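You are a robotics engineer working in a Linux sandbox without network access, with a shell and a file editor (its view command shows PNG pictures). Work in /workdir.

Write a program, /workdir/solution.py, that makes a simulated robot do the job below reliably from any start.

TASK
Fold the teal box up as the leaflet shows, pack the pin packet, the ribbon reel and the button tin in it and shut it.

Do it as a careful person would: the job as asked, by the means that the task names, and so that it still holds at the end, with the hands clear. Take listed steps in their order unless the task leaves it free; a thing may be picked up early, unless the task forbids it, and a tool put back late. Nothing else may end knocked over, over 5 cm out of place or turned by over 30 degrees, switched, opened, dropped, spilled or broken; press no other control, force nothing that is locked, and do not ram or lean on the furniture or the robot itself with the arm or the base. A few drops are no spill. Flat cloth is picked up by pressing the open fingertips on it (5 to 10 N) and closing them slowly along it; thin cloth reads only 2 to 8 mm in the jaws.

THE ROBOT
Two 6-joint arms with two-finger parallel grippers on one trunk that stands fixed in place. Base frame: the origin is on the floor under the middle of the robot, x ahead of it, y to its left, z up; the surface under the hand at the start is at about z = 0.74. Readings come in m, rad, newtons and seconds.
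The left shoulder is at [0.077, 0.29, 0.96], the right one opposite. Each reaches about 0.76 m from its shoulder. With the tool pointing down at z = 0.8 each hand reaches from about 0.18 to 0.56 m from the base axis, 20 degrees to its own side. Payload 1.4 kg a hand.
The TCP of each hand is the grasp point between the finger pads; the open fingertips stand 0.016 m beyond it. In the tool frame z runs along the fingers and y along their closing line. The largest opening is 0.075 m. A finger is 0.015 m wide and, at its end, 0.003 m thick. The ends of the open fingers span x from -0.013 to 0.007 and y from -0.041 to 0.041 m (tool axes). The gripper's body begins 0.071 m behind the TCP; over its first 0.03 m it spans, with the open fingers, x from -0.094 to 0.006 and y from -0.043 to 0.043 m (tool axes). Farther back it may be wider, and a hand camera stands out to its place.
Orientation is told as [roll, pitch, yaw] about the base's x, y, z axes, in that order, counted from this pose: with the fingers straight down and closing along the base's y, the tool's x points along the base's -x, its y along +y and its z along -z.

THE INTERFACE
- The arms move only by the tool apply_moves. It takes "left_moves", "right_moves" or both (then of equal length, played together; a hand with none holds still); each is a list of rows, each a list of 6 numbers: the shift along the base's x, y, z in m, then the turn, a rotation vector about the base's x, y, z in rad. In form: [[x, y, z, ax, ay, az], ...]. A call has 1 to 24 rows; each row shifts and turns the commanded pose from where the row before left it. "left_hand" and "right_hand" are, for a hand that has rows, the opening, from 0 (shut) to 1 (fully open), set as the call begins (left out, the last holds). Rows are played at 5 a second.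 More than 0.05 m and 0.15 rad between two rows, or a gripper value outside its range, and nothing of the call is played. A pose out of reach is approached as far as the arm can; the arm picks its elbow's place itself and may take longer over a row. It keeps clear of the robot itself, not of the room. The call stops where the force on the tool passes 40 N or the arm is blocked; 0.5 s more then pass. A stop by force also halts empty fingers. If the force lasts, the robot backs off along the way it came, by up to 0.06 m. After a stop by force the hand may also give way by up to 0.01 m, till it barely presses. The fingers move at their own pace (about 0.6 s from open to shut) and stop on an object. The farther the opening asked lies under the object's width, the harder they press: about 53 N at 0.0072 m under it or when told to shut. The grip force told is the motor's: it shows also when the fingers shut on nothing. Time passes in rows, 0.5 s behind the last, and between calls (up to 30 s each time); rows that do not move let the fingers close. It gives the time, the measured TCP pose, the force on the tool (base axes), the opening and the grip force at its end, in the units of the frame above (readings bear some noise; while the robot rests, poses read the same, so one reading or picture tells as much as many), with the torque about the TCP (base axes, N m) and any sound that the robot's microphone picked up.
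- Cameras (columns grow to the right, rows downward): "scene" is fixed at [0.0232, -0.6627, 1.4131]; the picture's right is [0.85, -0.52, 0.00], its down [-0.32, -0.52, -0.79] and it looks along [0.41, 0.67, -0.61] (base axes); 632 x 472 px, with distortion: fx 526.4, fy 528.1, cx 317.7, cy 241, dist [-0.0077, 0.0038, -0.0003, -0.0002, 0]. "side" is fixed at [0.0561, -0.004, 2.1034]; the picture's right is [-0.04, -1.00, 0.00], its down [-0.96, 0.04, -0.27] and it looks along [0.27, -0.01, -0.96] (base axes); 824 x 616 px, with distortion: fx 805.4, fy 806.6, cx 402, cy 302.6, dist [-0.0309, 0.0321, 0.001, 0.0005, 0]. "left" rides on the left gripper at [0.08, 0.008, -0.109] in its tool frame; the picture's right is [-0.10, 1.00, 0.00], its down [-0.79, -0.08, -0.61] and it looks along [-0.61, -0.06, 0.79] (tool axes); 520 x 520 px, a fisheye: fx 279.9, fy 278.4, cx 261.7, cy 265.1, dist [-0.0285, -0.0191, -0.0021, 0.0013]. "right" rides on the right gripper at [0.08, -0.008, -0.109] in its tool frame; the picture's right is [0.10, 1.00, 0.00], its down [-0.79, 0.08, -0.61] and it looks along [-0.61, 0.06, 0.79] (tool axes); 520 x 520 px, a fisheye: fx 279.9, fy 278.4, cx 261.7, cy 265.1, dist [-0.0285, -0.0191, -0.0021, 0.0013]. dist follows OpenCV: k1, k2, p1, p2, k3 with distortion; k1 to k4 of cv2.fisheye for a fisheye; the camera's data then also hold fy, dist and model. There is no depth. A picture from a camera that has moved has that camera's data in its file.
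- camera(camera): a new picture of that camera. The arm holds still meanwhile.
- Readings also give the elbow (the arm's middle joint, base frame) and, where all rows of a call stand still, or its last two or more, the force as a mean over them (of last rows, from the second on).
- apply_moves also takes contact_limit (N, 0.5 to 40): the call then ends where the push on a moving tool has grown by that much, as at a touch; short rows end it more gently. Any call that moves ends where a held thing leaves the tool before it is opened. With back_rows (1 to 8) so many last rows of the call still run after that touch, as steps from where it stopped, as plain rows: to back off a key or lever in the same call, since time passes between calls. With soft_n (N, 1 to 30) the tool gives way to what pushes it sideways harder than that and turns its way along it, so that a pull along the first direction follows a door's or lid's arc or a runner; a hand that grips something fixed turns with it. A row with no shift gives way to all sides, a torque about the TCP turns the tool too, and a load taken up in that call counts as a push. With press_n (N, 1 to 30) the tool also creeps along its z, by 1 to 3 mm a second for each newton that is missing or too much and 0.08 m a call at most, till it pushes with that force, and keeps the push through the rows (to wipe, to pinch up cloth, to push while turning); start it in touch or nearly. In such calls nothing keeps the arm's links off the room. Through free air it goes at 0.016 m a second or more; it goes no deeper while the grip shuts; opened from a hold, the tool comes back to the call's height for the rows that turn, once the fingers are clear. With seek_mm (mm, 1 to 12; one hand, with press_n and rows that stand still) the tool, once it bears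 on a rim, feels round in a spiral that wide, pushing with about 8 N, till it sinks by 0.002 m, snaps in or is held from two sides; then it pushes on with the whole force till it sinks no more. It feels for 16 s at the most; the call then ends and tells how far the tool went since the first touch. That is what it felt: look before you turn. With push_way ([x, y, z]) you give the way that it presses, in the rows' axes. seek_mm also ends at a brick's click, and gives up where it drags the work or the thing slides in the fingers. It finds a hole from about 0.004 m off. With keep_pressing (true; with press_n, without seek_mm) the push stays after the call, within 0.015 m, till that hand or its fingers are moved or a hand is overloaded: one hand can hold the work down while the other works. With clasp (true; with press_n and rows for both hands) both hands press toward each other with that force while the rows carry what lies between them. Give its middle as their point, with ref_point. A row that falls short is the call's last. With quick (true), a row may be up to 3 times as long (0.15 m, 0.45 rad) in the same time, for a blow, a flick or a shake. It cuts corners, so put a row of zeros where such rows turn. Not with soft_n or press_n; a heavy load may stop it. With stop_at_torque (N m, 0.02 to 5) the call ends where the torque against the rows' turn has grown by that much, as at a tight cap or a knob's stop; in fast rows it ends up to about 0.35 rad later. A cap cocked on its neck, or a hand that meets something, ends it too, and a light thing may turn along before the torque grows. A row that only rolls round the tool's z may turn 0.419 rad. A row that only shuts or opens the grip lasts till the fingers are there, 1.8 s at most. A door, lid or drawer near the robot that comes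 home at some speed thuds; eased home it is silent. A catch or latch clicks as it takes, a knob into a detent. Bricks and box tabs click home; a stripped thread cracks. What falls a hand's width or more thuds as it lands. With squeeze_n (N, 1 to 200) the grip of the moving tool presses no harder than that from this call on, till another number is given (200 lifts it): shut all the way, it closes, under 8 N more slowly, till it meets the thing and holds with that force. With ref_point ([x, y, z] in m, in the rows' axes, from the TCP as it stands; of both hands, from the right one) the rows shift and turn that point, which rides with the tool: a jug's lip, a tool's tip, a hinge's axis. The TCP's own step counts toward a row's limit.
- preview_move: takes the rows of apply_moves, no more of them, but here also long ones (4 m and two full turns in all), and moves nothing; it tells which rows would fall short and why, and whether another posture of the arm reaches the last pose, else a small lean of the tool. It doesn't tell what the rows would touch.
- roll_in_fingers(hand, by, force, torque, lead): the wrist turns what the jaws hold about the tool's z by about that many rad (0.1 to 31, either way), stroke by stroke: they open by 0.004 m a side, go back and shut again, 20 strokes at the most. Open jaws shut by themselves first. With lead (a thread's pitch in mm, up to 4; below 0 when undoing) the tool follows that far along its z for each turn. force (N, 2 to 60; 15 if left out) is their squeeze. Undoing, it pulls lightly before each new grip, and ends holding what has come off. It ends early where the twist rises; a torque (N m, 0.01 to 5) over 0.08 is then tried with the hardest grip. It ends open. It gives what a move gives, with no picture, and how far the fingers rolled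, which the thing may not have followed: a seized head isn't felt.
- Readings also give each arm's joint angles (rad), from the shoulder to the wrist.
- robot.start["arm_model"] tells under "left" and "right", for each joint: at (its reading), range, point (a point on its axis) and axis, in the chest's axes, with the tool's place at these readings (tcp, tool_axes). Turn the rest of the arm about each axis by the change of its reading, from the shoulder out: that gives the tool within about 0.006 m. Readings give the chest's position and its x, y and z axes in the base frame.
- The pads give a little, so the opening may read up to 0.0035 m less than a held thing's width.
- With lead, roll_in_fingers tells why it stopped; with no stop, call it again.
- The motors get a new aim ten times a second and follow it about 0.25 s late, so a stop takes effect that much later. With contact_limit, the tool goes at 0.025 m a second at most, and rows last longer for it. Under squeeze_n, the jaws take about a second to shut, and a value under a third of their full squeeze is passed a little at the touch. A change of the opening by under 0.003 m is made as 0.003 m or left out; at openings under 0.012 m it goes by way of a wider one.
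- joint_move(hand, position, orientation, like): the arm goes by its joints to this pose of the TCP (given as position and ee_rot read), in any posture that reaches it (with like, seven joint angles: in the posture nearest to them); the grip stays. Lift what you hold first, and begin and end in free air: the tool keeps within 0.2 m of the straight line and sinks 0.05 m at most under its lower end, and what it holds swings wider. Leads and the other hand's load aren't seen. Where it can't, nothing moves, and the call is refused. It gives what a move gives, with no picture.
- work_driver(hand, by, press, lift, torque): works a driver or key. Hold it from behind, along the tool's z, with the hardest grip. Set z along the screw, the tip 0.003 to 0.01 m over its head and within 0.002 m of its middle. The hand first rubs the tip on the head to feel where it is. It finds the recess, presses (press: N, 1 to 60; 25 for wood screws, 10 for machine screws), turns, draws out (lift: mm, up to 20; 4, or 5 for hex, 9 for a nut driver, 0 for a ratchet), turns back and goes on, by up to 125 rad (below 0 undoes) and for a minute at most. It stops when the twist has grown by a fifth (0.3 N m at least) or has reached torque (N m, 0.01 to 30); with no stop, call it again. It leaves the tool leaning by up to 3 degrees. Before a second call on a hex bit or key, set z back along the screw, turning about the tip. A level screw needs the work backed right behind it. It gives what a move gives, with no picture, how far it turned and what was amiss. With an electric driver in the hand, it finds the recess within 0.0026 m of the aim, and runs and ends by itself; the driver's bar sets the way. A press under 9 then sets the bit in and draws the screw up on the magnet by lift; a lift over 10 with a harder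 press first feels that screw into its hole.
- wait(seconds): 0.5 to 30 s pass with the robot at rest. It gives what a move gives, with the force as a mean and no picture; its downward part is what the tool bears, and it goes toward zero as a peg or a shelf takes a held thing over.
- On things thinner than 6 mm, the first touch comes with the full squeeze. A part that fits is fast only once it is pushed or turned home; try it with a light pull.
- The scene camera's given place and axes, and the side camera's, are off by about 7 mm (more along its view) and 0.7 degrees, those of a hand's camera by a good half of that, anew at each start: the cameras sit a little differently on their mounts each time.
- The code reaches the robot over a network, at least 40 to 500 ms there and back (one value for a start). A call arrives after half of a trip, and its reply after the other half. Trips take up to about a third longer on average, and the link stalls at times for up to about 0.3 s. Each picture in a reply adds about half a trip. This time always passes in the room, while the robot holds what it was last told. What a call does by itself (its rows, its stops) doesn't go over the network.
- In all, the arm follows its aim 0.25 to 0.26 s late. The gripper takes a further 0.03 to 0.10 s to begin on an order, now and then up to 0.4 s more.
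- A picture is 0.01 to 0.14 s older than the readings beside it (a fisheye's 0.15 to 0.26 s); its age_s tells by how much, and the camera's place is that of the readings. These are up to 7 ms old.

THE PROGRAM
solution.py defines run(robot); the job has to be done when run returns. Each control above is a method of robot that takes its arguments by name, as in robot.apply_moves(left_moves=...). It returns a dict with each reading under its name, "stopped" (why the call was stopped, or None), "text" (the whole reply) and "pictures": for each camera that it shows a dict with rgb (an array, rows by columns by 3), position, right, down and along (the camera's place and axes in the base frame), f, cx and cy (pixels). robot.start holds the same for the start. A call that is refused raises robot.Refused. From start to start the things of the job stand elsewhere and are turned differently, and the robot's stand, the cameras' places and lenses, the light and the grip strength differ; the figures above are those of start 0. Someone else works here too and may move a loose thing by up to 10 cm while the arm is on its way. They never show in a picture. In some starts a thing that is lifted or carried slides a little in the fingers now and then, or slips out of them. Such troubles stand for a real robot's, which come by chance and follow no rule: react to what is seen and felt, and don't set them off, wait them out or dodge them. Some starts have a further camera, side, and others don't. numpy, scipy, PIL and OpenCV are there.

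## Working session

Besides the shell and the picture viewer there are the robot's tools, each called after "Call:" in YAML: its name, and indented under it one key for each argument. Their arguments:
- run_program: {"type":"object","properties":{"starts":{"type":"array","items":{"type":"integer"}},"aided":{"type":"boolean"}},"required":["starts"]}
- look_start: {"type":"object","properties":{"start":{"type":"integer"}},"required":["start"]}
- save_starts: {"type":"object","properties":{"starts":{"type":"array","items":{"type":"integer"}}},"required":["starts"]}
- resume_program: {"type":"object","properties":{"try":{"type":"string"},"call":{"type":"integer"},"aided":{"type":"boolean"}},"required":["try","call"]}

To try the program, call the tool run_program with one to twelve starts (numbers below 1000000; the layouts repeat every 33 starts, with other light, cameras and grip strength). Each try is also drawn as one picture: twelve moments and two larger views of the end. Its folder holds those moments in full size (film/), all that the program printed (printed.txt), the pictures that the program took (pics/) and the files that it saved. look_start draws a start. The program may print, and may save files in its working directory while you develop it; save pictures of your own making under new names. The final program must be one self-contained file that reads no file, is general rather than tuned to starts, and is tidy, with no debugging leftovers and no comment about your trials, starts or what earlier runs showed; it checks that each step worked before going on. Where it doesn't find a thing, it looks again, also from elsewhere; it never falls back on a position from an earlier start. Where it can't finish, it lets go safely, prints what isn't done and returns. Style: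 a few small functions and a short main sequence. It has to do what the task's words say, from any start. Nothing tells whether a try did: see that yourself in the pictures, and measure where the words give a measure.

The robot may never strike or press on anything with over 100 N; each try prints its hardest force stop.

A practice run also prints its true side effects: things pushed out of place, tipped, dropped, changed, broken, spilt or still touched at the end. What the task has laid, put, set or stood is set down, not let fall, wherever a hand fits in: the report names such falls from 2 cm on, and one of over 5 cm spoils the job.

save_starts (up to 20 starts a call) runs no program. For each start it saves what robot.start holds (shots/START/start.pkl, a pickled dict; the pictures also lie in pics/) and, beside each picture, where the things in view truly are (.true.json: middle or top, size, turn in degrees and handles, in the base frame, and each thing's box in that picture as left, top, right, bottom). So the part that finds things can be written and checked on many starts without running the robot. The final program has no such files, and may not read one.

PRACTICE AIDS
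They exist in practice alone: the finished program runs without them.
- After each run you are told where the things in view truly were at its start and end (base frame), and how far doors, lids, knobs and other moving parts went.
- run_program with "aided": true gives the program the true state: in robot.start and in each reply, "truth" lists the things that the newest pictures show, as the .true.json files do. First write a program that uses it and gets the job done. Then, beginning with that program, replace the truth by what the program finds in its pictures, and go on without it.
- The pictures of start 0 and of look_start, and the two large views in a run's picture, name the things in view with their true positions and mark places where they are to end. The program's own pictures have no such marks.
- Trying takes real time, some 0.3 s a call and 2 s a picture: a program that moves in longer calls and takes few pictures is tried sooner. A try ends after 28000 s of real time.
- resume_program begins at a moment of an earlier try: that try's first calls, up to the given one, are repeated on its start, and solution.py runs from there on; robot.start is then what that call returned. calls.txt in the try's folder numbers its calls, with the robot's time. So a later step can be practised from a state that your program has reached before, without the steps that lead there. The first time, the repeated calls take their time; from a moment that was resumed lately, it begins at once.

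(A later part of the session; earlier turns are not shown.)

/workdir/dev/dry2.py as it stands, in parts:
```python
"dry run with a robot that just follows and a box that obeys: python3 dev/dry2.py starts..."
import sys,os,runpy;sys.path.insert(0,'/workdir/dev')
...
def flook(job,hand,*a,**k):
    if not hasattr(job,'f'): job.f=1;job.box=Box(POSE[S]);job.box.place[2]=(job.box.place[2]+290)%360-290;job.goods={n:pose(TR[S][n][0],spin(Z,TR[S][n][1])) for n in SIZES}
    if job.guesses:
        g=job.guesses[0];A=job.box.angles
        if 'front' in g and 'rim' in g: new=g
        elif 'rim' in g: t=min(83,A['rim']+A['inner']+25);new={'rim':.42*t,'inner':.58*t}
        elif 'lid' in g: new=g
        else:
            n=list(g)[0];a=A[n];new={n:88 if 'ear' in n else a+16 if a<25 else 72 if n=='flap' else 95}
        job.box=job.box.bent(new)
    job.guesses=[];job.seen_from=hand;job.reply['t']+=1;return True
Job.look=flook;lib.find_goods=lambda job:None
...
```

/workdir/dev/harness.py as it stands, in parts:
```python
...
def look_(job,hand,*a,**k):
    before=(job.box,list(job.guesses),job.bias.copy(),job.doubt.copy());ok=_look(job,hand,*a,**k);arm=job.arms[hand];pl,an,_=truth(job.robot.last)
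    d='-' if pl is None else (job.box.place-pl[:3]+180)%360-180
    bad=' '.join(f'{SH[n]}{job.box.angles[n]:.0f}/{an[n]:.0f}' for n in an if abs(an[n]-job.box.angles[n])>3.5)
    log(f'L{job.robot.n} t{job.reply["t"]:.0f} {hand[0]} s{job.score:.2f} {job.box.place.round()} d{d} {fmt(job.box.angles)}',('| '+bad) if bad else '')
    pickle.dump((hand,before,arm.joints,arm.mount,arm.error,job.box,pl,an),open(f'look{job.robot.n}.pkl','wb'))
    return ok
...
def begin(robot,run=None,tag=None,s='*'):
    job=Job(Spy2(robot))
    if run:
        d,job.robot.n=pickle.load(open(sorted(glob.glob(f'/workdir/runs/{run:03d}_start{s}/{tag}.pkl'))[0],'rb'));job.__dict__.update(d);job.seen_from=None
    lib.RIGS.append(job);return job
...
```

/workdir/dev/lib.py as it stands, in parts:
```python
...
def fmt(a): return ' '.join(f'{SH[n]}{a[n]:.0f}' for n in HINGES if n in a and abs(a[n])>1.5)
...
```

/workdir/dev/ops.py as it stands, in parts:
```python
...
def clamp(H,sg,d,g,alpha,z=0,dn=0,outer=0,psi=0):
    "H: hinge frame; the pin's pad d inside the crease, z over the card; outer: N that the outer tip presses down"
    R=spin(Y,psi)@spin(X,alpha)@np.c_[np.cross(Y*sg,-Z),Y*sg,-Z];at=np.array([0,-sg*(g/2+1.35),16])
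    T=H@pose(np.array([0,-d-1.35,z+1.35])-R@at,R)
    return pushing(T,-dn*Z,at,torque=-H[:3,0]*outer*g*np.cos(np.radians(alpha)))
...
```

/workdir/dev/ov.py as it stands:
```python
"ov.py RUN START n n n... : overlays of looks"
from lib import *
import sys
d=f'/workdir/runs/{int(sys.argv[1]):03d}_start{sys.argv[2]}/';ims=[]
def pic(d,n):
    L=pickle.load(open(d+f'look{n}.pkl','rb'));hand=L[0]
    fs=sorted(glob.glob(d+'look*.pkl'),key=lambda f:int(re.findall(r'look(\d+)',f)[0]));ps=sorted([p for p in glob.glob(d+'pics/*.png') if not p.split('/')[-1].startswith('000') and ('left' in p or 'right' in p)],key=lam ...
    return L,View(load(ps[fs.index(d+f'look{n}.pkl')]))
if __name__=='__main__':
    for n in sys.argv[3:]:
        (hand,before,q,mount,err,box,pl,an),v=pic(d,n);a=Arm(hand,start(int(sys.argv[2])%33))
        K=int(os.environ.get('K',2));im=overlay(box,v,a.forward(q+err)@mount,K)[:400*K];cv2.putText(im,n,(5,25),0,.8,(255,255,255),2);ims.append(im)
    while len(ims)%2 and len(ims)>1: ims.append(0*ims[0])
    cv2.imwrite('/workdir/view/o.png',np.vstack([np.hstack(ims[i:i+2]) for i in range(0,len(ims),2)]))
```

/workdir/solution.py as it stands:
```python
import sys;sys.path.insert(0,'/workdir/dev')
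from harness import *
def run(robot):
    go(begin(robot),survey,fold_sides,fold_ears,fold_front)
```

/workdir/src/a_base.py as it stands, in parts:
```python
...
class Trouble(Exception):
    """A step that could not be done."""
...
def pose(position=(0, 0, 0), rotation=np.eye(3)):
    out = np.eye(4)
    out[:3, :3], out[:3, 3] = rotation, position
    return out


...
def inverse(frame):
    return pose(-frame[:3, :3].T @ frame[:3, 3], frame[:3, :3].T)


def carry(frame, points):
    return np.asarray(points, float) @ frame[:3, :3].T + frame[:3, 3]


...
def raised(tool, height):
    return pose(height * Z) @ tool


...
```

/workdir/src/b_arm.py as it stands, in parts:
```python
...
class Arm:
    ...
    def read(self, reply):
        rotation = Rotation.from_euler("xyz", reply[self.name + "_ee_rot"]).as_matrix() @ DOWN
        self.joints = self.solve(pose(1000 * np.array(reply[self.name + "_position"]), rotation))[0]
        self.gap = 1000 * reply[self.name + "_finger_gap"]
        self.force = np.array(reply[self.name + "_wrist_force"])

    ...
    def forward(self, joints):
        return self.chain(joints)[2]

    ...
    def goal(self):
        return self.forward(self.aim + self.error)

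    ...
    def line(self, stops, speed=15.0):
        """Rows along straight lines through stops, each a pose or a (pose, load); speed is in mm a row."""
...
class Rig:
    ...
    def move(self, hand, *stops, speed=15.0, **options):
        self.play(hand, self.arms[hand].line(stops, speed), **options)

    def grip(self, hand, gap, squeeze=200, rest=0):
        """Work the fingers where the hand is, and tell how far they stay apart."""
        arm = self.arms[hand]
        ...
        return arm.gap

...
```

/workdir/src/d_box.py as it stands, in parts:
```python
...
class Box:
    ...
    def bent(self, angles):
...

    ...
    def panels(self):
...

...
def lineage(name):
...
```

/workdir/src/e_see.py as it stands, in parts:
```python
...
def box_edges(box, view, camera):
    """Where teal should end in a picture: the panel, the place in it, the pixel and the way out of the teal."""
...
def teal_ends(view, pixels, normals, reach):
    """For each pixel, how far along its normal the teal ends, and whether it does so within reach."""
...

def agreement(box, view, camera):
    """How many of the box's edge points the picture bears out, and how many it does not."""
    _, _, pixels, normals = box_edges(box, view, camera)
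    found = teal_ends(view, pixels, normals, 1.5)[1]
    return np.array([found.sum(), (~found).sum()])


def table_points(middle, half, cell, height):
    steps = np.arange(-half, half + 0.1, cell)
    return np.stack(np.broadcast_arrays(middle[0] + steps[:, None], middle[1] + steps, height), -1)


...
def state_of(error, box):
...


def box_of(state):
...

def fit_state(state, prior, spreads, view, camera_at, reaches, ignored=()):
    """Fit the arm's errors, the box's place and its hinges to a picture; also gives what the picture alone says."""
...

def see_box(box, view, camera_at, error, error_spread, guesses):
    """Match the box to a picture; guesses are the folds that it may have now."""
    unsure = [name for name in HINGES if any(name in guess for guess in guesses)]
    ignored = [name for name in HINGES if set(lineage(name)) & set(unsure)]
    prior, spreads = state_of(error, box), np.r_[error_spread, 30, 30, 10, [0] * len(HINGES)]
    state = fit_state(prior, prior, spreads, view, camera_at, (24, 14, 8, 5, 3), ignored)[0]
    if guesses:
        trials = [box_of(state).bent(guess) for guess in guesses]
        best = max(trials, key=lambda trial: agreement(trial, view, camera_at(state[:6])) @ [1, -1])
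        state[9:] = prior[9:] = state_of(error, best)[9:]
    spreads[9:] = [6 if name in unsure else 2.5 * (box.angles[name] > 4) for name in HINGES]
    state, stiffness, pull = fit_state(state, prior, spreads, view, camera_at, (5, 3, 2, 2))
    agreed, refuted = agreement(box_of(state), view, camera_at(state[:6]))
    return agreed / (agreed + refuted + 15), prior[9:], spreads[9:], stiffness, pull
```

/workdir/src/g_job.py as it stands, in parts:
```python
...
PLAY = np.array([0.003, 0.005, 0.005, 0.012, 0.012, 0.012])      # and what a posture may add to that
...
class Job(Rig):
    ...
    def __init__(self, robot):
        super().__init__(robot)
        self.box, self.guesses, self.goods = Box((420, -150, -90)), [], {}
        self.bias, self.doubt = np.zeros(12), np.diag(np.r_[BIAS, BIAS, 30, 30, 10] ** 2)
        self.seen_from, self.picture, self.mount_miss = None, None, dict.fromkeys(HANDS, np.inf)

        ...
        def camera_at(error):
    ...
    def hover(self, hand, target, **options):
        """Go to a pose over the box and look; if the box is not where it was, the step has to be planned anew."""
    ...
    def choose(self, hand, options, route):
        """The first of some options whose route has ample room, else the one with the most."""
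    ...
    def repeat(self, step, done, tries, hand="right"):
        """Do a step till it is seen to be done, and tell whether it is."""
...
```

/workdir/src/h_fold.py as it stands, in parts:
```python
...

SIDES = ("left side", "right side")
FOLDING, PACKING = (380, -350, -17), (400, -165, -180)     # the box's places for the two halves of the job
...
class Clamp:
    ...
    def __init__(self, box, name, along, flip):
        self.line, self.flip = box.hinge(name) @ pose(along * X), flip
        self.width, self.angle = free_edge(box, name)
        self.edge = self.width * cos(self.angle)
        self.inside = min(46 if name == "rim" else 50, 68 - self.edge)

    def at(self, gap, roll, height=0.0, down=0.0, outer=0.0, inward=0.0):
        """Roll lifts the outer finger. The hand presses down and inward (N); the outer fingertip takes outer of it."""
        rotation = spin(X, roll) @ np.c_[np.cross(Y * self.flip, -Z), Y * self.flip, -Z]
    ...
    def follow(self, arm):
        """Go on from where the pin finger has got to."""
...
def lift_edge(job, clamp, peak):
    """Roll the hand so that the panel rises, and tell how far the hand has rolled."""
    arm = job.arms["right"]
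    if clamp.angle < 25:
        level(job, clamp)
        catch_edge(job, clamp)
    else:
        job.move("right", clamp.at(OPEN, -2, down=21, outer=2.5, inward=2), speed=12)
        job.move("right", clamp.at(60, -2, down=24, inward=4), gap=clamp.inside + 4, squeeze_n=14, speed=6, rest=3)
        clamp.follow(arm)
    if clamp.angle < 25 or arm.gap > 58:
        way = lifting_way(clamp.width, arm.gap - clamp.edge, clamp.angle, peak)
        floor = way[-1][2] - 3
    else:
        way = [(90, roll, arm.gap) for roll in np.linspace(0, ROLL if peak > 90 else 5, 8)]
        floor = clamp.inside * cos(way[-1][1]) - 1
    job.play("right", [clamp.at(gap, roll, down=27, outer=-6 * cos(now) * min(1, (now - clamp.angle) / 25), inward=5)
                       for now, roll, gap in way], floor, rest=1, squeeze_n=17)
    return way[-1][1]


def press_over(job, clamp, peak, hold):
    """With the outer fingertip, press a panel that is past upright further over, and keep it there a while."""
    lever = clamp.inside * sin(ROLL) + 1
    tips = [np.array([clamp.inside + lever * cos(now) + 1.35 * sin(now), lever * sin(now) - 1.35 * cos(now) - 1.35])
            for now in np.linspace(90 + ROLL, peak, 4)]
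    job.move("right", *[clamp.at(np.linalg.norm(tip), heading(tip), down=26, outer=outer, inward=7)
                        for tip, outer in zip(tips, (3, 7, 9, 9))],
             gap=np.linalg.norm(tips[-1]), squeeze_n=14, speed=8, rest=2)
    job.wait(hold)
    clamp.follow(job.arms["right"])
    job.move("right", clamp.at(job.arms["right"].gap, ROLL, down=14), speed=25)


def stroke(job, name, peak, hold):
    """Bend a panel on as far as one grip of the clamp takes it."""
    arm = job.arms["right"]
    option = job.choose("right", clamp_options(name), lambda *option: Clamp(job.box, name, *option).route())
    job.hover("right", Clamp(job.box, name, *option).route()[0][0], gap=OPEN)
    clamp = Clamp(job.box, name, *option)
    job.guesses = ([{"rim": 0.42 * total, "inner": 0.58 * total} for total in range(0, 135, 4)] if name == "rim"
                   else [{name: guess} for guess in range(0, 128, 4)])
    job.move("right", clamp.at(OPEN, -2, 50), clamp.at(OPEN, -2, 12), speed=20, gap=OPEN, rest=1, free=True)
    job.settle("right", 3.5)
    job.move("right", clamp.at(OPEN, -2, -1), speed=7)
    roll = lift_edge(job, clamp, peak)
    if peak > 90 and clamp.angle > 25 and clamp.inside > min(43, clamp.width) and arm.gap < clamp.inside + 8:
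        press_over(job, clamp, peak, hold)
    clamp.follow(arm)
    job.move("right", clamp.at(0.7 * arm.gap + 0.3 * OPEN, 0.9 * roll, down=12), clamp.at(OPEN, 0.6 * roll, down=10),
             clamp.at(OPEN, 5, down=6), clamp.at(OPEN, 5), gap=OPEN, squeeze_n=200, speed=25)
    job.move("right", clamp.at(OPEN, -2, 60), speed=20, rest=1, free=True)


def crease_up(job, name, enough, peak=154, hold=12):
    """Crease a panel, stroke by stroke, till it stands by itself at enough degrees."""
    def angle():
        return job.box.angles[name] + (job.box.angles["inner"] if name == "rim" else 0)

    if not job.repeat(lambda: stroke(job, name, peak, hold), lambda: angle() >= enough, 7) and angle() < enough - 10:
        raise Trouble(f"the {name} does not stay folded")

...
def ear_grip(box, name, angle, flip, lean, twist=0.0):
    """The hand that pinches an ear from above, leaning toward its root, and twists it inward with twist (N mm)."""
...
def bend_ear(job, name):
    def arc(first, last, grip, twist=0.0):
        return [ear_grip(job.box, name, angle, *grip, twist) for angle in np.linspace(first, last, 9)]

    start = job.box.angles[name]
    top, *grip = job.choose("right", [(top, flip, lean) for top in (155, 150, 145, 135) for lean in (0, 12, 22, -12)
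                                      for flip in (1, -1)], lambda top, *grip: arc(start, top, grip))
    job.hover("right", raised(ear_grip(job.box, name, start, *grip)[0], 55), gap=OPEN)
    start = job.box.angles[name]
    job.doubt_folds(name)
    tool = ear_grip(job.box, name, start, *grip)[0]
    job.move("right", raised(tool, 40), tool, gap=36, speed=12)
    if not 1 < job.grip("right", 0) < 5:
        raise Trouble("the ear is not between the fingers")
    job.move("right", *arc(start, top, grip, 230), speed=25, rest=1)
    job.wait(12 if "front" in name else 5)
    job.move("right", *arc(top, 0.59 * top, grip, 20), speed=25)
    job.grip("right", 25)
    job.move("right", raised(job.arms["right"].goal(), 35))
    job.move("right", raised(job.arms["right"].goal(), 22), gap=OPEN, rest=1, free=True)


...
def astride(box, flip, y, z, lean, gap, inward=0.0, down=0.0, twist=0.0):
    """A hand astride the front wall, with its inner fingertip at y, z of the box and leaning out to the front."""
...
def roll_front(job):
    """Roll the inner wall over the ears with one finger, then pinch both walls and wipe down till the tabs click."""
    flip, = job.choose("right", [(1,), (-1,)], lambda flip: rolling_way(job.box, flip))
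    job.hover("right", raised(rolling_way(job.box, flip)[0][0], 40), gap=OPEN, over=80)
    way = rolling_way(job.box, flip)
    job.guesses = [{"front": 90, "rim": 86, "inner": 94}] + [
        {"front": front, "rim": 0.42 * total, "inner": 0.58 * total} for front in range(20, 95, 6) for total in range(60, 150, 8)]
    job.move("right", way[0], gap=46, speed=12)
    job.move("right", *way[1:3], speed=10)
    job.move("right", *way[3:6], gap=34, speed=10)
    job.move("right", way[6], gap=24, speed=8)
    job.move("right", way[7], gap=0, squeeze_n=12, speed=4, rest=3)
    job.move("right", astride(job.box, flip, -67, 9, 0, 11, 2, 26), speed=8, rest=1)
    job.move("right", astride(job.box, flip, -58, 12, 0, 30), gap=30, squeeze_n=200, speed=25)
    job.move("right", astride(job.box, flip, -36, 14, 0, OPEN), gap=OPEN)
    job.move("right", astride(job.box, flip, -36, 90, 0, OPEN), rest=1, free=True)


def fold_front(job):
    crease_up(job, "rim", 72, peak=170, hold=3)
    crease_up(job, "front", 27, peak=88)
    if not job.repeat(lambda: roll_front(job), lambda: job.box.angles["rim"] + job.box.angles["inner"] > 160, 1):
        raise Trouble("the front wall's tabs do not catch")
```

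View /workdir/view/o.png

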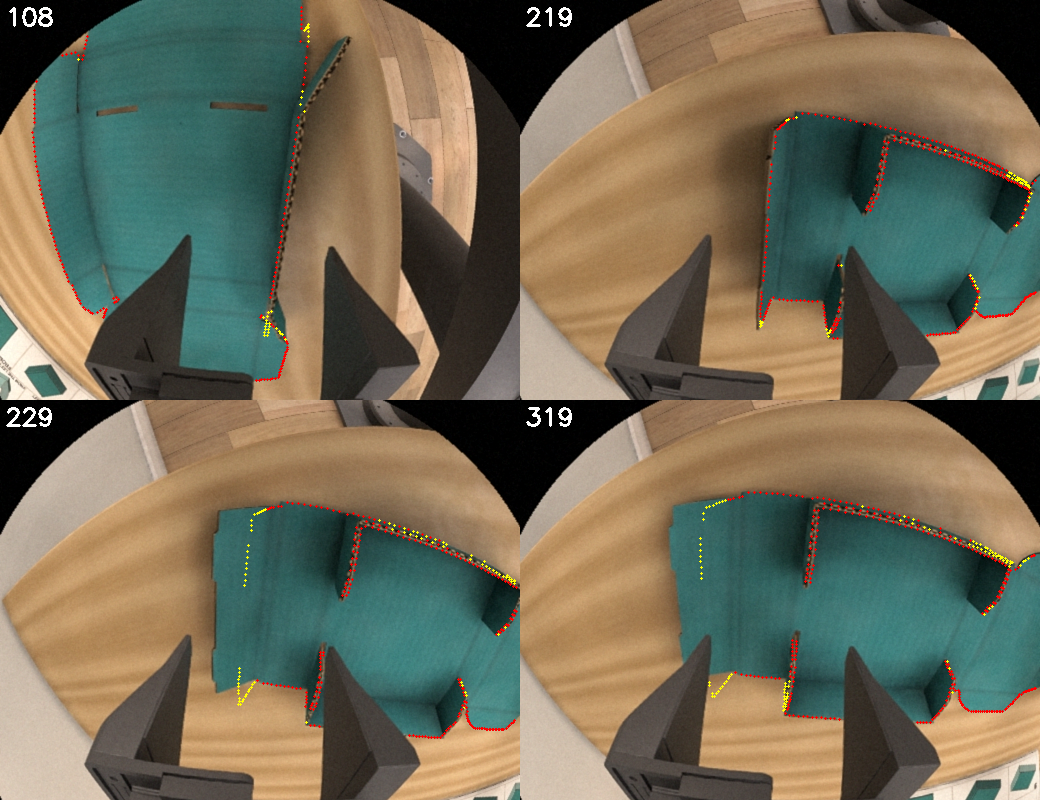

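```bash
cd /workdir; python3 - <<'E'
p='src/e_see.py';s=open(p).read()
a=s.index("def agreement");b=s.index("def table_points")
s=s[:a]+'''def agreement(box, view, camera):
    """For each panel, how many of its edge points the picture bears out, and how many it does not."""
    panel, _, pixels, normals = box_edges(box, view, camera)
    found = teal_ends(view, pixels, normals, 1.5)[1]
    return np.array([np.bincount(panel[which], minlength=len(PANELS)) for which in (found, ~found)])


'''+s[b:]
a=s.index("def see_box");
s=s[:a]+'''def fold_choices(name):
    if name in ("rim", "inner"):
        return [{"rim": share * total, "inner": (1 - share) * total}
                for share, most in ((0.1, 60), (0.48, 185)) for total in range(0, most, 5)]
    return [{name: angle} for angle in range(-32 if "ear" in name else 0, 128, 4)]


def review_folds(box, view, camera, unsure):
    """Try other angles for the hinges that are unsure, and for those whose panels the picture belies."""
    def merit(choice, counts):
        change = sum(abs(angle - box.angles[name]) for name, angle in choice.items())
        return counts[0].sum() - counts[1].sum() - 0.08 * change

    counts = agreement(box, view, camera)
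    for name in [name for name in HINGES + HINGES[:1] * ("front" in unsure) if name != "rim"]:
        agreed, refuted = counts[:, list(PANELS).index(name)]
        if name in unsure or refuted > max(8, agreed):
            choice, new = max(((choice, agreement(box.bent(choice), view, camera)) for choice in fold_choices(name)),
                              key=lambda trial: merit(*trial))
            gain = merit(choice, new) - merit({}, counts)
            if gain > 0 and name in unsure or gain > 16 and new[0].sum() > counts[0].sum() + 6:
                box, counts = box.bent(choice), new
    return box


def see_box(box, view, camera_at, error, error_spread, unsure):
    """Match the box to a picture; unsure are the hinges that have just been worked."""
    ignored = [name for name in HINGES if set(lineage(name)) & set(unsure)]
    prior, spreads = state_of(error, box), np.r_[error_spread, 30, 30, 10, [0] * len(HINGES)]
    state = fit_state(prior, prior, spreads, view, camera_at, (24, 14, 8, 5, 3), ignored)[0]
    agreed, refuted = agreement(box_of(state), view, camera_at(state[:6])).sum(1)
    if agreed > 0.6 * refuted:
        state[9:] = prior[9:] = state_of(error, review_folds(box_of(state), view, camera_at(state[:6]), unsure))[9:]
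    spreads[9:] = [6 if name in unsure else 2.5 * (abs(angle) > 4) for name, angle in zip(HINGES, state[9:])]
    state, stiffness, pull = fit_state(state, prior, spreads, view, camera_at, (5, 3, 2, 2))
    agreed, refuted = agreement(box_of(state), view, camera_at(state[:6])).sum(1)
    return agreed / (agreed + refuted + 15), prior[9:], spreads[9:], stiffness, pull
'''
open(p,'w').write(s)

p='src/g_job.py';s=open(p).read()
s=s.replace('self.guesses','self.unsure').replace("self.box, self.unsure, self.goods = Box((420, -150, -90)), [], {}","self.box, self.unsure, self.goods = Box((420, -150, -90)), (), {}").replace('self.unsure, self.seen_from = [], hand','self.unsure, self.seen_from = (), hand')
open(p,'w').write(s)

p='src/h_fold.py';s=open(p).read()
s=s.replace('''    start = job.box.angles[name]
    top, *grip = job.choose("right", [(top, flip, lean) for top in (155, 150, 145, 135) for lean in (0, 12, 22, -12)
                                      for flip in (1, -1)], lambda top, *grip: arc(start, top, grip))
    job.hover("right", raised(ear_grip(job.box, name, start, *grip)[0], 55), gap=OPEN)
    start = job.box.angles[name]
    job.doubt_folds(name)
    tool = ear_grip(job.box, name, start, *grip)[0]
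    job.move("right", raised(tool, 40), tool, gap=36, speed=12)
''','''    start = max(job.box.angles[name], 14)
    top, *grip = job.choose("right", [(top, flip, lean) for top in (155, 150, 145, 135) for lean in (0, -12, 12)
                                      for flip in (1, -1)], lambda top, *grip: arc(start, top, grip))
    job.hover("right", raised(ear_grip(job.box, name, start, *grip)[0], 55), gap=OPEN)
    tool, job.unsure = ear_grip(job.box, name, start, *grip)[0], [name]
    job.move("right", raised(tool, 40), tool, speed=12)
''')
s=s.replace('''    job.grip("right", 25)
    job.move("right", raised(job.arms["right"].goal(), 35))''','''    job.box = job.box.bent({name: 0.58 * top})
    job.grip("right", 25)
    job.move("right", raised(job.arms["right"].goal(), 35))''')
s=s.replace('''    job.guesses = ([{"rim": 0.42 * total, "inner": 0.58 * total} for total in range(0, 135, 4)] if name == "rim"
                   else [{name: guess} for guess in range(0, 128, 4)])
    job.move("right", clamp.at(OPEN, -2, 50), clamp.at(OPEN, -2, 12), speed=20, gap=OPEN, rest=1, free=True)
''','''    job.unsure = ROLLED if name in ROLLED else [name]
    aside = pose(clamp.overhang * clamp.line[:3, 1])
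    job.move("right", aside @ clamp.at(OPEN, -2, 55)[0], aside @ clamp.at(OPEN, -2, 12)[0], clamp.at(OPEN, -2, 12),
             speed=20, gap=OPEN, rest=1, free=True)
''')
s=s.replace('''    roll = lift_edge(job, clamp, peak)
''','''    reached, roll, _ = lift_edge(job, clamp, peak)
''')
s=s.replace('''        press_over(job, clamp, peak, hold)
    clamp.follow(arm)
''','''        press_over(job, clamp, peak, hold)
        reached = peak
    rest = max(clamp.angle, 0.55 * reached - 6)
    job.box = job.box.bent({"rim": 0.45 * rest, "inner": 0.55 * rest} if name == "rim" else {name: rest})
    clamp.follow(arm)
''')
s=s.replace('''    """Roll the hand so that the panel rises, and tell how far the hand has rolled."""''','''    """Roll the hand so that the panel rises, and tell the last row of the way."""''')
s=s.replace("way = [(90, roll, arm.gap) for roll in","way = [(90 + roll, roll, arm.gap) for roll in").replace("    return way[-1][1]\n","    return way[-1]\n")
s=s.replace('''        self.inside = min(46 if name == "rim" else 50, 68 - self.edge)
''','''        self.inside = min(46 if name == "rim" else 50, 68 - self.edge)
        top = carry(inverse(self.line) @ box.panels()["inner"], (0, 42, 0))[1]
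        self.overhang = max(0, top - self.edge + 4) * (name == "front")
''')
s=s.replace('''SIDES = ("left side", "right side")''','''SIDES, ROLLED = ("left side", "right side"), ("front", "rim", "inner")''')
a=s.index('    job.guesses = [{"front": 90');b=s.index('    job.move("right", way[0], gap=46')
s=s[:a]+'    job.unsure = ROLLED\n'+s[b:]
s=s.replace('''    job.move("right", astride(job.box, flip, -58, 12, 0, 30)''','''    job.box = job.box.bent({"front": 90, "rim": 86, "inner": 94})
    job.move("right", astride(job.box, flip, -58, 12, 0, 30)''')
a=s.index("def fold_front")
s=s[:a]+'''def fold_front(job):
    """Crease the three folds of the front wall, each as far as rolling it needs, and roll it in."""
    def curl():
        return job.box.angles["rim"] + job.box.angles["inner"]

    def step():
        if curl() < 70:
            stroke(job, "rim", 170, 3)
        elif job.box.angles["front"] < 25:
            stroke(job, "front", 88, 0)
        else:
            roll_front(job)

    if not job.repeat(step, lambda: curl() > 160, 9):
        raise Trouble("the front wall's tabs do not catch")
'''
s=s.replace('''    def angle():
        return job.box.angles[name] + (job.box.angles["inner"] if name == "rim" else 0)

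    if not job.repeat(lambda: stroke(job, name, peak, hold), lambda: angle() >= enough, 7) and angle() < enough - 10:
''','''    job.repeat(lambda: stroke(job, name, peak, hold), lambda: job.box.angles[name] >= enough, 7)
    if job.box.angles[name] < enough - 10:
''')
open(p,'w').write(s)

p='dev/harness.py';s=open(p).read()
s=s.replace('list(job.guesses)','list(job.unsure)').replace("job.__dict__.update(d);job.seen_from=None","job.__dict__.update(d);job.seen_from=None;job.unsure=d.get('unsure',())")
open(p,'w').write(s)
p='dev/dry2.py';s=open(p).read()
a=s.index("    if job.guesses:");b=s.index("    job.guesses=[]")
s=s[:a]+s[b:].replace("job.guesses=[]","job.unsure=()")
open(p,'w').write(s)
E
cd dev; cat > t6.py <<'E'
"replay looks with the present code: t6.py RUN START n n n"
import sys
from ov import *
import time
for n in sys.argv[3:]:
    (hand,before,q,mount,err,box,pl,an),v=pic(d,n);a=Arm(hand,start(int(sys.argv[2])%33));b0,un,bias,doubt=before
    if un and isinstance(un[0],dict): un=list(un[0]) if 'front' not in un[0] and 'rim' not in un[0] else ROLLED
    own=np.arange(6)+6*HANDS.index(hand);t=time.time()
    sc,ang,_,_,_=see_box(b0,v,lambda e:a.forward(q+e)@mount,bias[own],np.sqrt(np.diag(doubt)[own]+PLAY**2),un)
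    print(n,f'{sc:.2f} {time.time()-t:.1f}s',fmt(dict(zip(HINGES,ang))),'|',fmt(an))
E
python3 t6.py 72 26 35 108 122 128 141 165 191 201 211 219 229 244 319; python3 dry2.py 0 9
```

```text
35 0.93 1.9s RS20 | RS22
108 0.88 2.2s LS92 LF-24 LB-24 RS60 | LS90 LF-22 LB-22 RS59
122 0.86 1.7s LS91 LF-24 RS84 | LS90 RS84
128 0.92 1.2s LS90 LB-24 RS85 | LS90 LB-22 RS84
141 0.86 1.2s LS91 RS85 RB89 | LS89 LF-22 LB-22 RS84 RB89
165 0.81 1.1s LS90 LF-24 LB91 RS86 RF93 RB89 | LS88 LF-22 RF90
191 0.82 2.4s F4 LS90 LF95 LB91 RS83 RF92 RB90 | In15 LS89 LF92 RS84 RF90
201 0.83 2.4s F4 In14 LS90 LF94 LB91 RS83 RF92 RB90 | Rim2 In26 LS89 LF92 RS84 RF90
211 0.83 2.4s Rim2 In22 LS90 LF94 LB91 RS83 RF92 RB91 | Rim3 In31 LS89 LF92 RS84 RF90
219 0.83 2.4s Rim36 In39 LS90 LF93 LB91 RS82 RF92 RB90 | Rim41 In35 LS89 LF92 RS84 RF90
229 0.80 2.4s Rim19 In21 LS89 LF93 LB91 RS82 RF91 RB90 | Rim17 In28 LS89 LF92 RS84 RF90
244 0.86 3.2s Rim7 In8 LS90 LF93 LB92 RS82 RF91 RB91 | Rim10 In19 LS89 LF92 RS84 RF90
319 0.79 2.5s Rim10 In10 LS89 LF92 LB93 RS83 RF91 RB91 | Rim9 In16 LS89 LF92 RS84 RF90
0 FAILED Trouble("the front wall's tabs do not catch")
t747 Rim27 In33 LS79 LF90 LB90 RS79 RF90 RB90
    urvey:0.15/106/271 sides:0.25/120/17 _ears:0.19/35/70
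9 FAILED Trouble("the front wall's tabs do not catch")
t746 Rim27 In33 LS79 LF90 LB90 RS79 RF90 RB90
    urvey:0.15/202/271 sides:0.23/123/17 _ears:0.22/36/70
```

```bash
cd /workdir; grep -v '^import\|^from' runs/054_start26/solution.py | cut -c1-330; echo ======; grep -v '^import\|^from' old/close_ok.py | cut -c1-330; echo =====; cut -c1-175 runs/056_start26/printed.txt | head -30; echo ====; cut -c1-175 runs/054_start26/printed.txt | grep -v '^ ' | head -20
```

```text
def run(robot):
    rig,k=again(robot,51,'held')
    box=k['box'];h='right';arm=rig.arms[h];L=rig.arms['left'];B=box.frame()
    T=hold2(B,[0,-10,3],-Y,45);rig.move('left',up(L.goal(),60),up(T,60));rig.settle('left');calib(rig,'left',box);rig.move('left',T,pushing(T,-11*Z,(6,0,16)),speed=12);tell(rig,'held','left',B)
    n='left wing';W=lambda b,sg:wing_grip(box,n,b,sg,-8+b*.4,r=80);sg=-1
    rig.swing(h,up(W(0,sg),70),gap=75);rig.settle(h);calib(rig,h,box);rig.move(h,W(0,sg),speed=12,gap=40);shut(rig,h,squeeze_n=12,rest=4)
    def P(b,f):
        Q=box.bent({'back':b}).panels()['lid'];return pushing(W(b,sg),f*Q[:3,2]-f*Q[:3,1])
    for a,b in((0,30),(30,55)): rig.move(h,*[P(x,3) for x in np.linspace(a,b,4)[1:]],speed=15);tell(rig,f'b{b}',h,B)
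    rig.robot.wait(seconds=5)
    rig.move(h,*[P(x,0) for x in np.linspace(55,30,4)],speed=20);shut(rig,h,35,squeeze_n=200);rig.move(h,back(arm.goal(),60));look(rig,'side');tell(rig,'raised',h,B)
    box=tbox(rig,box,{'back':24});mark(rig,'raised',box=box);B=box.frame();sg=1
    b0,l0=box.angles['back'],box.angles['lid']
    K=lambda b,l,roll,g=75,**k:corner(box,b,l,roll,g,sg,**k)
    st=[K(b0,l0,104,psi=24,F=0,off=20,r=115),K(45,4,85,psi=20,F=1.5,r=108),K(65,5,68,psi=22,F=1.5,r=104),K(90,5,42,psi=22,F=2,axial=1.5),K(91,13,25,psi=20,axial=1.5)]
    A=K(b0,l0,125,psi=24,off=18,r=180)[0];rig.swing(h,up(A,100),gap=75);rig.move(h,A,back(st[0][0],50),free=True);rig.settle(h);calib(rig,h,box);rig.move(h,st[0],speed=12);tell(rig,'astride',h,B)
    for T in st[1:]: rig.move(h,T,speed=10);look(rig,'side');tell(rig,'push',h,B)
    mark(rig,'half',box=box,sg=sg)
    rig.move(h,K(91,13,25,58,psi=20,F=3),gap=0,squeeze_n=4,rest=4);g=58 if os.environ.get('DRY') else arm.gap;look(rig,'side');tell(rig,'touch',h,B)
    rig.move(h,K(91,13,25,g-10,psi=20,F=4.5),gap=g-13,squeeze_n=16,rest=3);g=48 if os.environ.get('DRY') else arm.gap;look(rig,'side');tell(rig,'pinched',h,B)
    rig.move(h,K(90,13,25,g,psi=20,F=4,axial=6))
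    rig.move('left',L.goal(),up(back(L.goal(),70),10));rig.swing('left',PARK['left']);look(rig,'side');tell(rig,'alone',h,B)
    for l in (30,45,65,74,81):
        rig.move(h,K(89,l,25,g,psi=18*(80-l)/55,F=4.5,axial=4*(80-l)/55),speed=10);look(rig,'side');tell(rig,f'l{l}',h,B)
    rig.move(h,K(89,81,15,75,F=4),K(89,83,5,75,F=5),gap=75,squeeze_n=200);look(rig,'side');tell(rig,'opened',h,B)
    rig.move(h,K(90,90,-3,75,F=8),K(90,90,-3,75,F=14),speed=8,rest=3);look(rig,'side');tell(rig,'home',h,B)
    rig.move(h,K(90,90,-3,75,F=0),up(K(90,90,-3,75,F=0)[0],110));look(rig,h);tell(rig,'end');rig.robot.wait(seconds=15);look(rig,'side');tell(rig,'later')
======
def run(robot):
    rig,k=again(robot,55,'pinched')
    box=k['box'].bent({'back':91});sg=k['sg'];h='right';arm=rig.arms[h];L=rig.arms['left'];B=box.frame()
    K=lambda b,l,roll,g=75,**k:corner(box,b,l,roll,g,sg,**k)
    def say(t):
        look(rig,'side');tell(rig,t,h,B);b=tbox(rig,box);m=inverse(b.panels()['lid'])@arm.where()
        print('      A',carry(m,[0,-sg*arm.gap/2,16]),'B',carry(m,[0,sg*arm.gap/2,16]),'roll',round(np.degrees(np.arcsin(m[2,1]*sg))),rig.reply.get('right_grasp_force'))
    O=dict(off=9,r=92)
    rig.move(h,K(91,15,36,41,psi=20,F=3,axial=9,**O),speed=8);say('rolled')
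    rig.move(h,K(91,15,36,39,psi=20,F=4.5,axial=9,**O),gap=36,rest=1,squeeze_n=200);say('g36');g=39
    rig.move(h,K(91,15,36,g,psi=20,F=4.5,axial=4,**O));say('less')
    rig.move('left',L.goal(),up(back(L.goal(),70),10));rig.swing('left',PARK['left']);say('alone')
    for l in (40,65,74,82):
        rig.move(h,K(90,l,36,g,psi=20*(82-l)/69,F=4.5,axial=4*(82-l)/69,**O),speed=14);say(f'l{l}')
    mark(rig,'low',box=box,sg=sg)
    rig.move(h,K(90,82,30,47,F=5,**O),gap=47);say('o47')
    rig.move(h,K(90,84,14,57,F=6,**O),gap=57);say('o57')
    rig.move(h,K(90,87,0,60,F=7,**O),gap=60);say('o60')
    rig.move(h,K(90,90,-6,60,F=8,**O),K(90,90,-6,60,F=18,**O),speed=8,rest=3);say('home');mark(rig,'home',box=box,sg=sg)
    rig.move(h,K(90,90,-6,60,F=0,**O),up(K(90,90,-6,60,F=0,**O)[0],140));say('end');rig.robot.wait(seconds=15);say('later')
=====
rolled: t769 [ 397. -152.  179.  741.    0.] F90 Rim78 In101 B89 Lid19 Fl121 LS88 LW86 RS88 RF90 RB90 RW103 | tip [  7.5  44.3 143.6] f [-0.2 -0.3  2.4] gap 41.5
      A [  9.   87.7 -11. ] B [  8.  121.8  12.6] roll 35 1.1
g36: t770 [ 397. -152.  179.  741.    0.] F90 Rim78 In101 B91 Lid16 Fl130 LS88 LW86 RS88 RF90 RB90 RW103 | tip [  7.8  48.3 143.2] f [-0.1  0.4 10.8] gap 37.1
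      A [  9.2  88.2 -11.2] B [  8.4 117.5  11.5] roll 38 8.4
less: t772 [ 397. -152.  179.  741.    0.] F90 Rim78 In101 B91 Lid16 Fl130 LS88 LW86 RS88 RF90 RB90 RW103 | tip [  7.9  46.6 143.6] f [0.7 1.4 8.3] gap 37.2
      A [ 9.2 89.  -9.7] B [  8.6 118.5  13. ] roll 38 7.7
alone: t780 [ 397. -149.  179.  741.    0.] F90 Rim78 In101 B91 Lid15 Fl130 LS88 LW86 RS88 RF90 RB90 RW103 | tip [  7.7  45.1 144.7] f [1.3 1.3 4.8] gap 37.0
      A [ 9.  89.7 -9.8] B [  8.5 118.9  12.9] roll 38 7.1
l40: t783 [ 401. -133.  180.  741.    0.] F90 Rim78 In101 B91 Lid36 Fl130 LW86 RS88 RF90 RB90 RW103 | tip [  0.7  -2.2 125.3] f [1.7 1.3 3.5] gap 36.7
      A [  5.5  86.5 -10.9] B [  5.8 115.3  11.8] roll 38 5.6
l65: t785 [ 401. -133.  179.  741.    0.] F90 Rim78 In101 B90 Lid63 Fl129 LW86 RS88 RF90 RB90 RW103 | tip [ -4.4 -30.5  86.4] f [1.4 1.4 3.4] gap 37.0
      A [-0.1 83.1 -9. ] B [  0.7 112.9  13. ] roll 36 7.6
l74: t787 [ 401. -134.  179.  741.    0.] F90 Rim78 In101 B90 Lid72 Fl129 LS88 LW86 RS88 RF90 RB90 RW103 | tip [ -5.9 -35.7  71.1] f [2.5 1.1 2.9] gap 37.0
      A [-1.4 83.6 -7.8] B [ -1.1 113.5  14.1] roll 36 7.6
l82: t789 [ 402. -135.  178.  741.    0.] F90 Rim78 In101 B90 Lid81 Fl128 LS88 LW87 RS88 RF90 RB90 RW103 | tip [ -8.6 -38.5  56.2] f [1.3 0.5 3.8] gap 37.1
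      A [-2.8 84.5 -6.9] B [ -2.1 114.6  14.8] roll 36 7.1
mark low: call 358
o47: t790 [ 396. -139.  178.  741.    0.] F90 Rim78 In101 B88 Lid85 Fl106 LS88 LW87 RS88 RF90 RB89 RW103 | tip [ -2.1 -37.3  52.3] f [-2.5 -1.3  2.9] gap 47.2
      A [-2.1 83.  -6.2] B [ -1.6 124.4  16.5] roll 29 1.1
o57: t792 [ 396. -130. -179.  741.    0.] F90 Rim78 In101 B87 Lid88 Fl90 LS88 LW87 RS88 RF90 RB89 RW103 | tip [  2.1 -41.7  51.3] f [-2.1  0.3  1.6] gap 57.2
      A [ 1.9 72.2 -4.7] B [  0.  127.9   8. ] roll 13 0.1
o60: t794 [ 397. -126. -179.  741.    0.] F90 Rim78 In101 B87 Lid90 Fl89 LS89 LW87 RS89 RF90 RB89 RW103 | tip [  3.1 -44.9  53.4] f [-1.  -1.8  1.9] gap 60.0
      A [ 3.9 69.4 -3.4] B [  2.1 129.3  -2.9] roll 0 0.0
home: t798 [ 397. -126. -179.  741.    0.] F90 Rim78 In101 B88 Lid94 Fl86 LS90 LW88 RS90 RF90 RW103 | tip [  4.3 -45.6  46. ] f [-1.8 -1.6 10.1] gap 60.0
      A [ 4.7 68.6 -1.5] B [  3.5 127.9 -10.9] roll -9 0.0
mark home: call 366
end: t802 [ 397. -126. -179.  741.    0.] F90 Rim78 In101 B87 Lid94 Fl86 LS90 LW88 RS90 RF90 RW103 | tip [ -1.6 -48.1 200.5] f [ 1.9 -0.3 -0.1] gap 60.0
      A [  -1.2   68.8 -153.9] B [  -2.4  128.2 -162.4] roll -8 0.0
later: t802 [ 397. -126. -179.  741.    0.] F90 Rim78 In101 B87 Lid94 Fl86 LS90 LW88 RS90 RF90 RW103 | tip [ -1.6 -48.1 200.5] f [ 1.9 -0.3 -0.1] gap 60.0
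      A [  -1.2   68.8 -153.9] B [  -2.4  128.2 -162.4] roll -8 0.0
====
calib left 69 [ 35.5  35.  -44.2  69.6  25.   28.5] [0.4 3.7 1. ]
held: t707 [ 395. -151. -179.  741.    0.] F90 Rim78 In101 LS89 LF90 LB79 LW103 RS89 RF90 RB80 | tip [ 4.9 -7.   4.4] f [ 1.8 -4.1 17.9] gap 74.6
calib right 47 [-36.1 -71.7  92.4 -85.3 -18.5  16.8] [  2.8 -15.6   7.5]
b30: t722 [ 396. -151. -179.  741.    0.] F90 Rim78 In101 B25 Fl68 LS88 LB80 LW88 RS88 RB80 | tip [-74.8 179.4  70.3] f [-1.4  3.7 -2.7] gap 2.7
b55: t724 [ 396. -151. -179.  741.    0.] F90 Rim78 In101 B51 Lid-9 Fl65 LS88 LB85 LW87 RS88 RB85 | tip [-75.2 153.  104.4] f [-3.   6.1 -3. ] gap 2.7
raised: t735 [ 396. -151.  179.  741.    0.] F90 Rim78 In101 B22 Fl65 LS88 LB80 LW86 RS88 RB80 | tip [-78.8 171.2 138.3] f [ 0.4  0.4 -0.9] gap 34.8
mark raised: call 318
calib right 111 [-45.6 -60.6  98.4 -86.6 -23.6   6.1] [-2.7 -0.8 -3.6]
astride: t749 [ 396. -152.  179.  741.    0.] F90 Rim78 In101 B22 Fl65 LS88 LB80 LW86 RS88 RW103 | tip [  2.4 205.6  76.1] f [-0.2  0.6  1.2] gap 74.8
push: t752 [ 396. -152.  179.  741.    0.] F90 Rim78 In101 B49 Lid7 Fl65 LS88 LB85 RS88 RB85 RW103 | tip [  4.3 146.6 144.9] f [-2.  -0.1 -0.5] gap 74.8
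push: t754 [ 397. -152.  179.  741.    0.] F90 Rim78 In101 B68 Lid9 Fl65 LS88 LB87 RS88 RB87 RW103 | tip [  3.1  99.4 166.6] f [-1.2  2.  -0.9] gap 74.8
push: t757 [ 397. -152.  179.  741.    0.] F90 Rim78 In101 B91 Lid11 Fl65 LS88 LB90 RS88 RB90 RW103 | tip [  6.1  39.9 168.4] f [-1.4  2.   0.5] gap 74.8
push: t759 [ 397. -152.  179.  741.    0.] F90 Rim78 In101 B91 Lid21 Fl65 LS88 LB90 RS88 RB90 RW103 | tip [  7.3  30.1 158.8] f [-0.1  2.2  2.1] gap 74.8
mark half: call 333
touch: t761 [ 397. -152.  179.  741.    0.] F90 Rim78 In101 B91 Lid23 Fl65 LS88 LB90 RS88 RB90 RW103 | tip [  7.   29.3 160. ] f [-0.3  1.4  0.8] gap 53.1
pinched: t764 [ 397. -152.  179.  741.    0.] F90 Rim78 In101 B91 Lid25 Fl65 LS88 LB90 RS88 RB90 RW103 | tip [  7.3  29.  158.9] f [-1.3  0.4  2.8] gap 41.1
alone: t773 [ 395. -152.  179.  741.    0.] Rim78 In101 B90 Lid24 Fl81 LS88 LB90 LW86 RS88 RB90 RW103 | tip [ 10.8  35.2 152.8] f [ 0.  -1.5  4. ] gap 41.5
l30: t776 [ 396. -150.  179.  741.    0.] F90 Rim78 In101 B91 Lid38 Fl78 LS88 LW86 RS88 RB90 RW103 | tip [  8.    6.2 136.9] f [ 1.7 -0.4  1.1] gap 41.3
l45: t778 [ 395. -149.  180.  741.    0.] F90 Rim78 In101 B91 Lid51 Fl77 LS88 LW86 RS88 RB90 RW103 | tip [  6.  -13.9 116.8] f [1.3 0.3 0.8] gap 41.3
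l65: t780 [ 398. -143.  180.  741.    0.] F90 Rim78 In101 B91 Lid70 Fl74 LS88 LW86 RS88 RB90 RW103 | tip [  0.2 -38.5  82.2] f [1.4 0.5 0.8] gap 41.3
```

```bash
cd /workdir; sed -n 22,70p src/f_goods.py; grep -n "wing_grip" runs/05[0-3]*/solution.py | cut -c1-300 | head -4; grep -A6 "wing_grip" runs/052_start26/solution.py | cut -c1-260 | head -12
```

```text
    du, dv = (cv2.Sobel(image, cv2.CV_32F, *order).reshape(*image.shape[:2], -1) / 8 for order in ((0, 1), (1, 0)))
    uu, vv, uv = (du * du).sum(-1), (dv * dv).sum(-1), (du * dv).sum(-1)
    return np.stack([uu - vv, 2 * uv], -1) / (uu + vv + 0.03 ** 2)[..., None]


def top_template(name, yaw, cell):
    """The outline of a thing's top, and where its colour mark lies."""
    x, y, _ = np.moveaxis(table_points((0, 0), 54, cell, 0.0) @ spin(Z, yaw), -1, 0)
    length, width = SIZES[name]
    if name == PACKET:
        beyond, mark = np.maximum(np.abs(x) - length / 2, np.abs(y) - width / 2), (np.abs(x) < 42) & (np.abs(y + 17) < 3)
    else:
        beyond = np.hypot(x, y) - width / 2
        mark = (beyond < -3) - 0.5 * (np.abs(beyond - 14) < 3)
    band = np.clip(1 - np.abs(beyond) / (1.5 * cell), 0, 1)
    outline = edge_ways(beyond.astype(np.float32)) * band[..., None] / band.sum()
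    return outline.astype(np.float32), (mark / (mark > 0).sum()).astype(np.float32)


def match_top(name, view, camera, middle, reach, yaws, cell):
    points = table_points(middle, reach + 54, cell, middle[2] + TALL / 2)
    colours = cv2.GaussianBlur(view.sample(view.colour, view.project(points, camera)), (0, 0), 0.7)
    edges, marks = edge_ways(np.log(colours + 40) * (2 / cell)), colour_mark(name, colours) * (points[..., 0] < TABLE_FAR)
    best = (-np.inf, None)
    for yaw in yaws if name == PACKET else [0]:
        outline, mark = top_template(name, yaw, cell)
        scores = (cv2.matchTemplate(edges, outline, cv2.TM_CCORR)
                  * np.clip(2.5 * cv2.matchTemplate(marks.astype(np.float32), mark, cv2.TM_CCORR), 0, 1))
        if scores.max() > best[0]:
            shift = cell * np.array(np.unravel_index(scores.argmax(), scores.shape)) - reach
            best = scores.max(), (middle + np.r_[shift, 0], yaw)
    return best


def see_thing(name, view, camera, middle, reach):
    """How well a thing is seen within reach of a point, and its pose."""
    _, (middle, yaw) = match_top(name, view, camera, middle, reach, range(0, 360, 6), 2)
    score, (middle, yaw) = match_top(name, view, camera, middle, 5, yaw + np.arange(-4, 5), 1)
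    return score, pose(middle, spin(Z, yaw))
runs/050_start26/solution.py:8:    rig.swing(h,up(wing_grip(box,'left wing',0,-1,-25),100))
runs/050_start26/solution.py:11:    n='left wing';W=lambda b,sg:wing_grip(box,n,b,sg,-25+b*57/90,r=100)
runs/051_start26/solution.py:8:    rig.swing(h,up(wing_grip(box,'left wing',0,-1,-25),100))
runs/051_start26/solution.py:11:    n='left wing';W=lambda b,sg:wing_grip(box,n,b,sg,-25+b*57/90,r=100)
```

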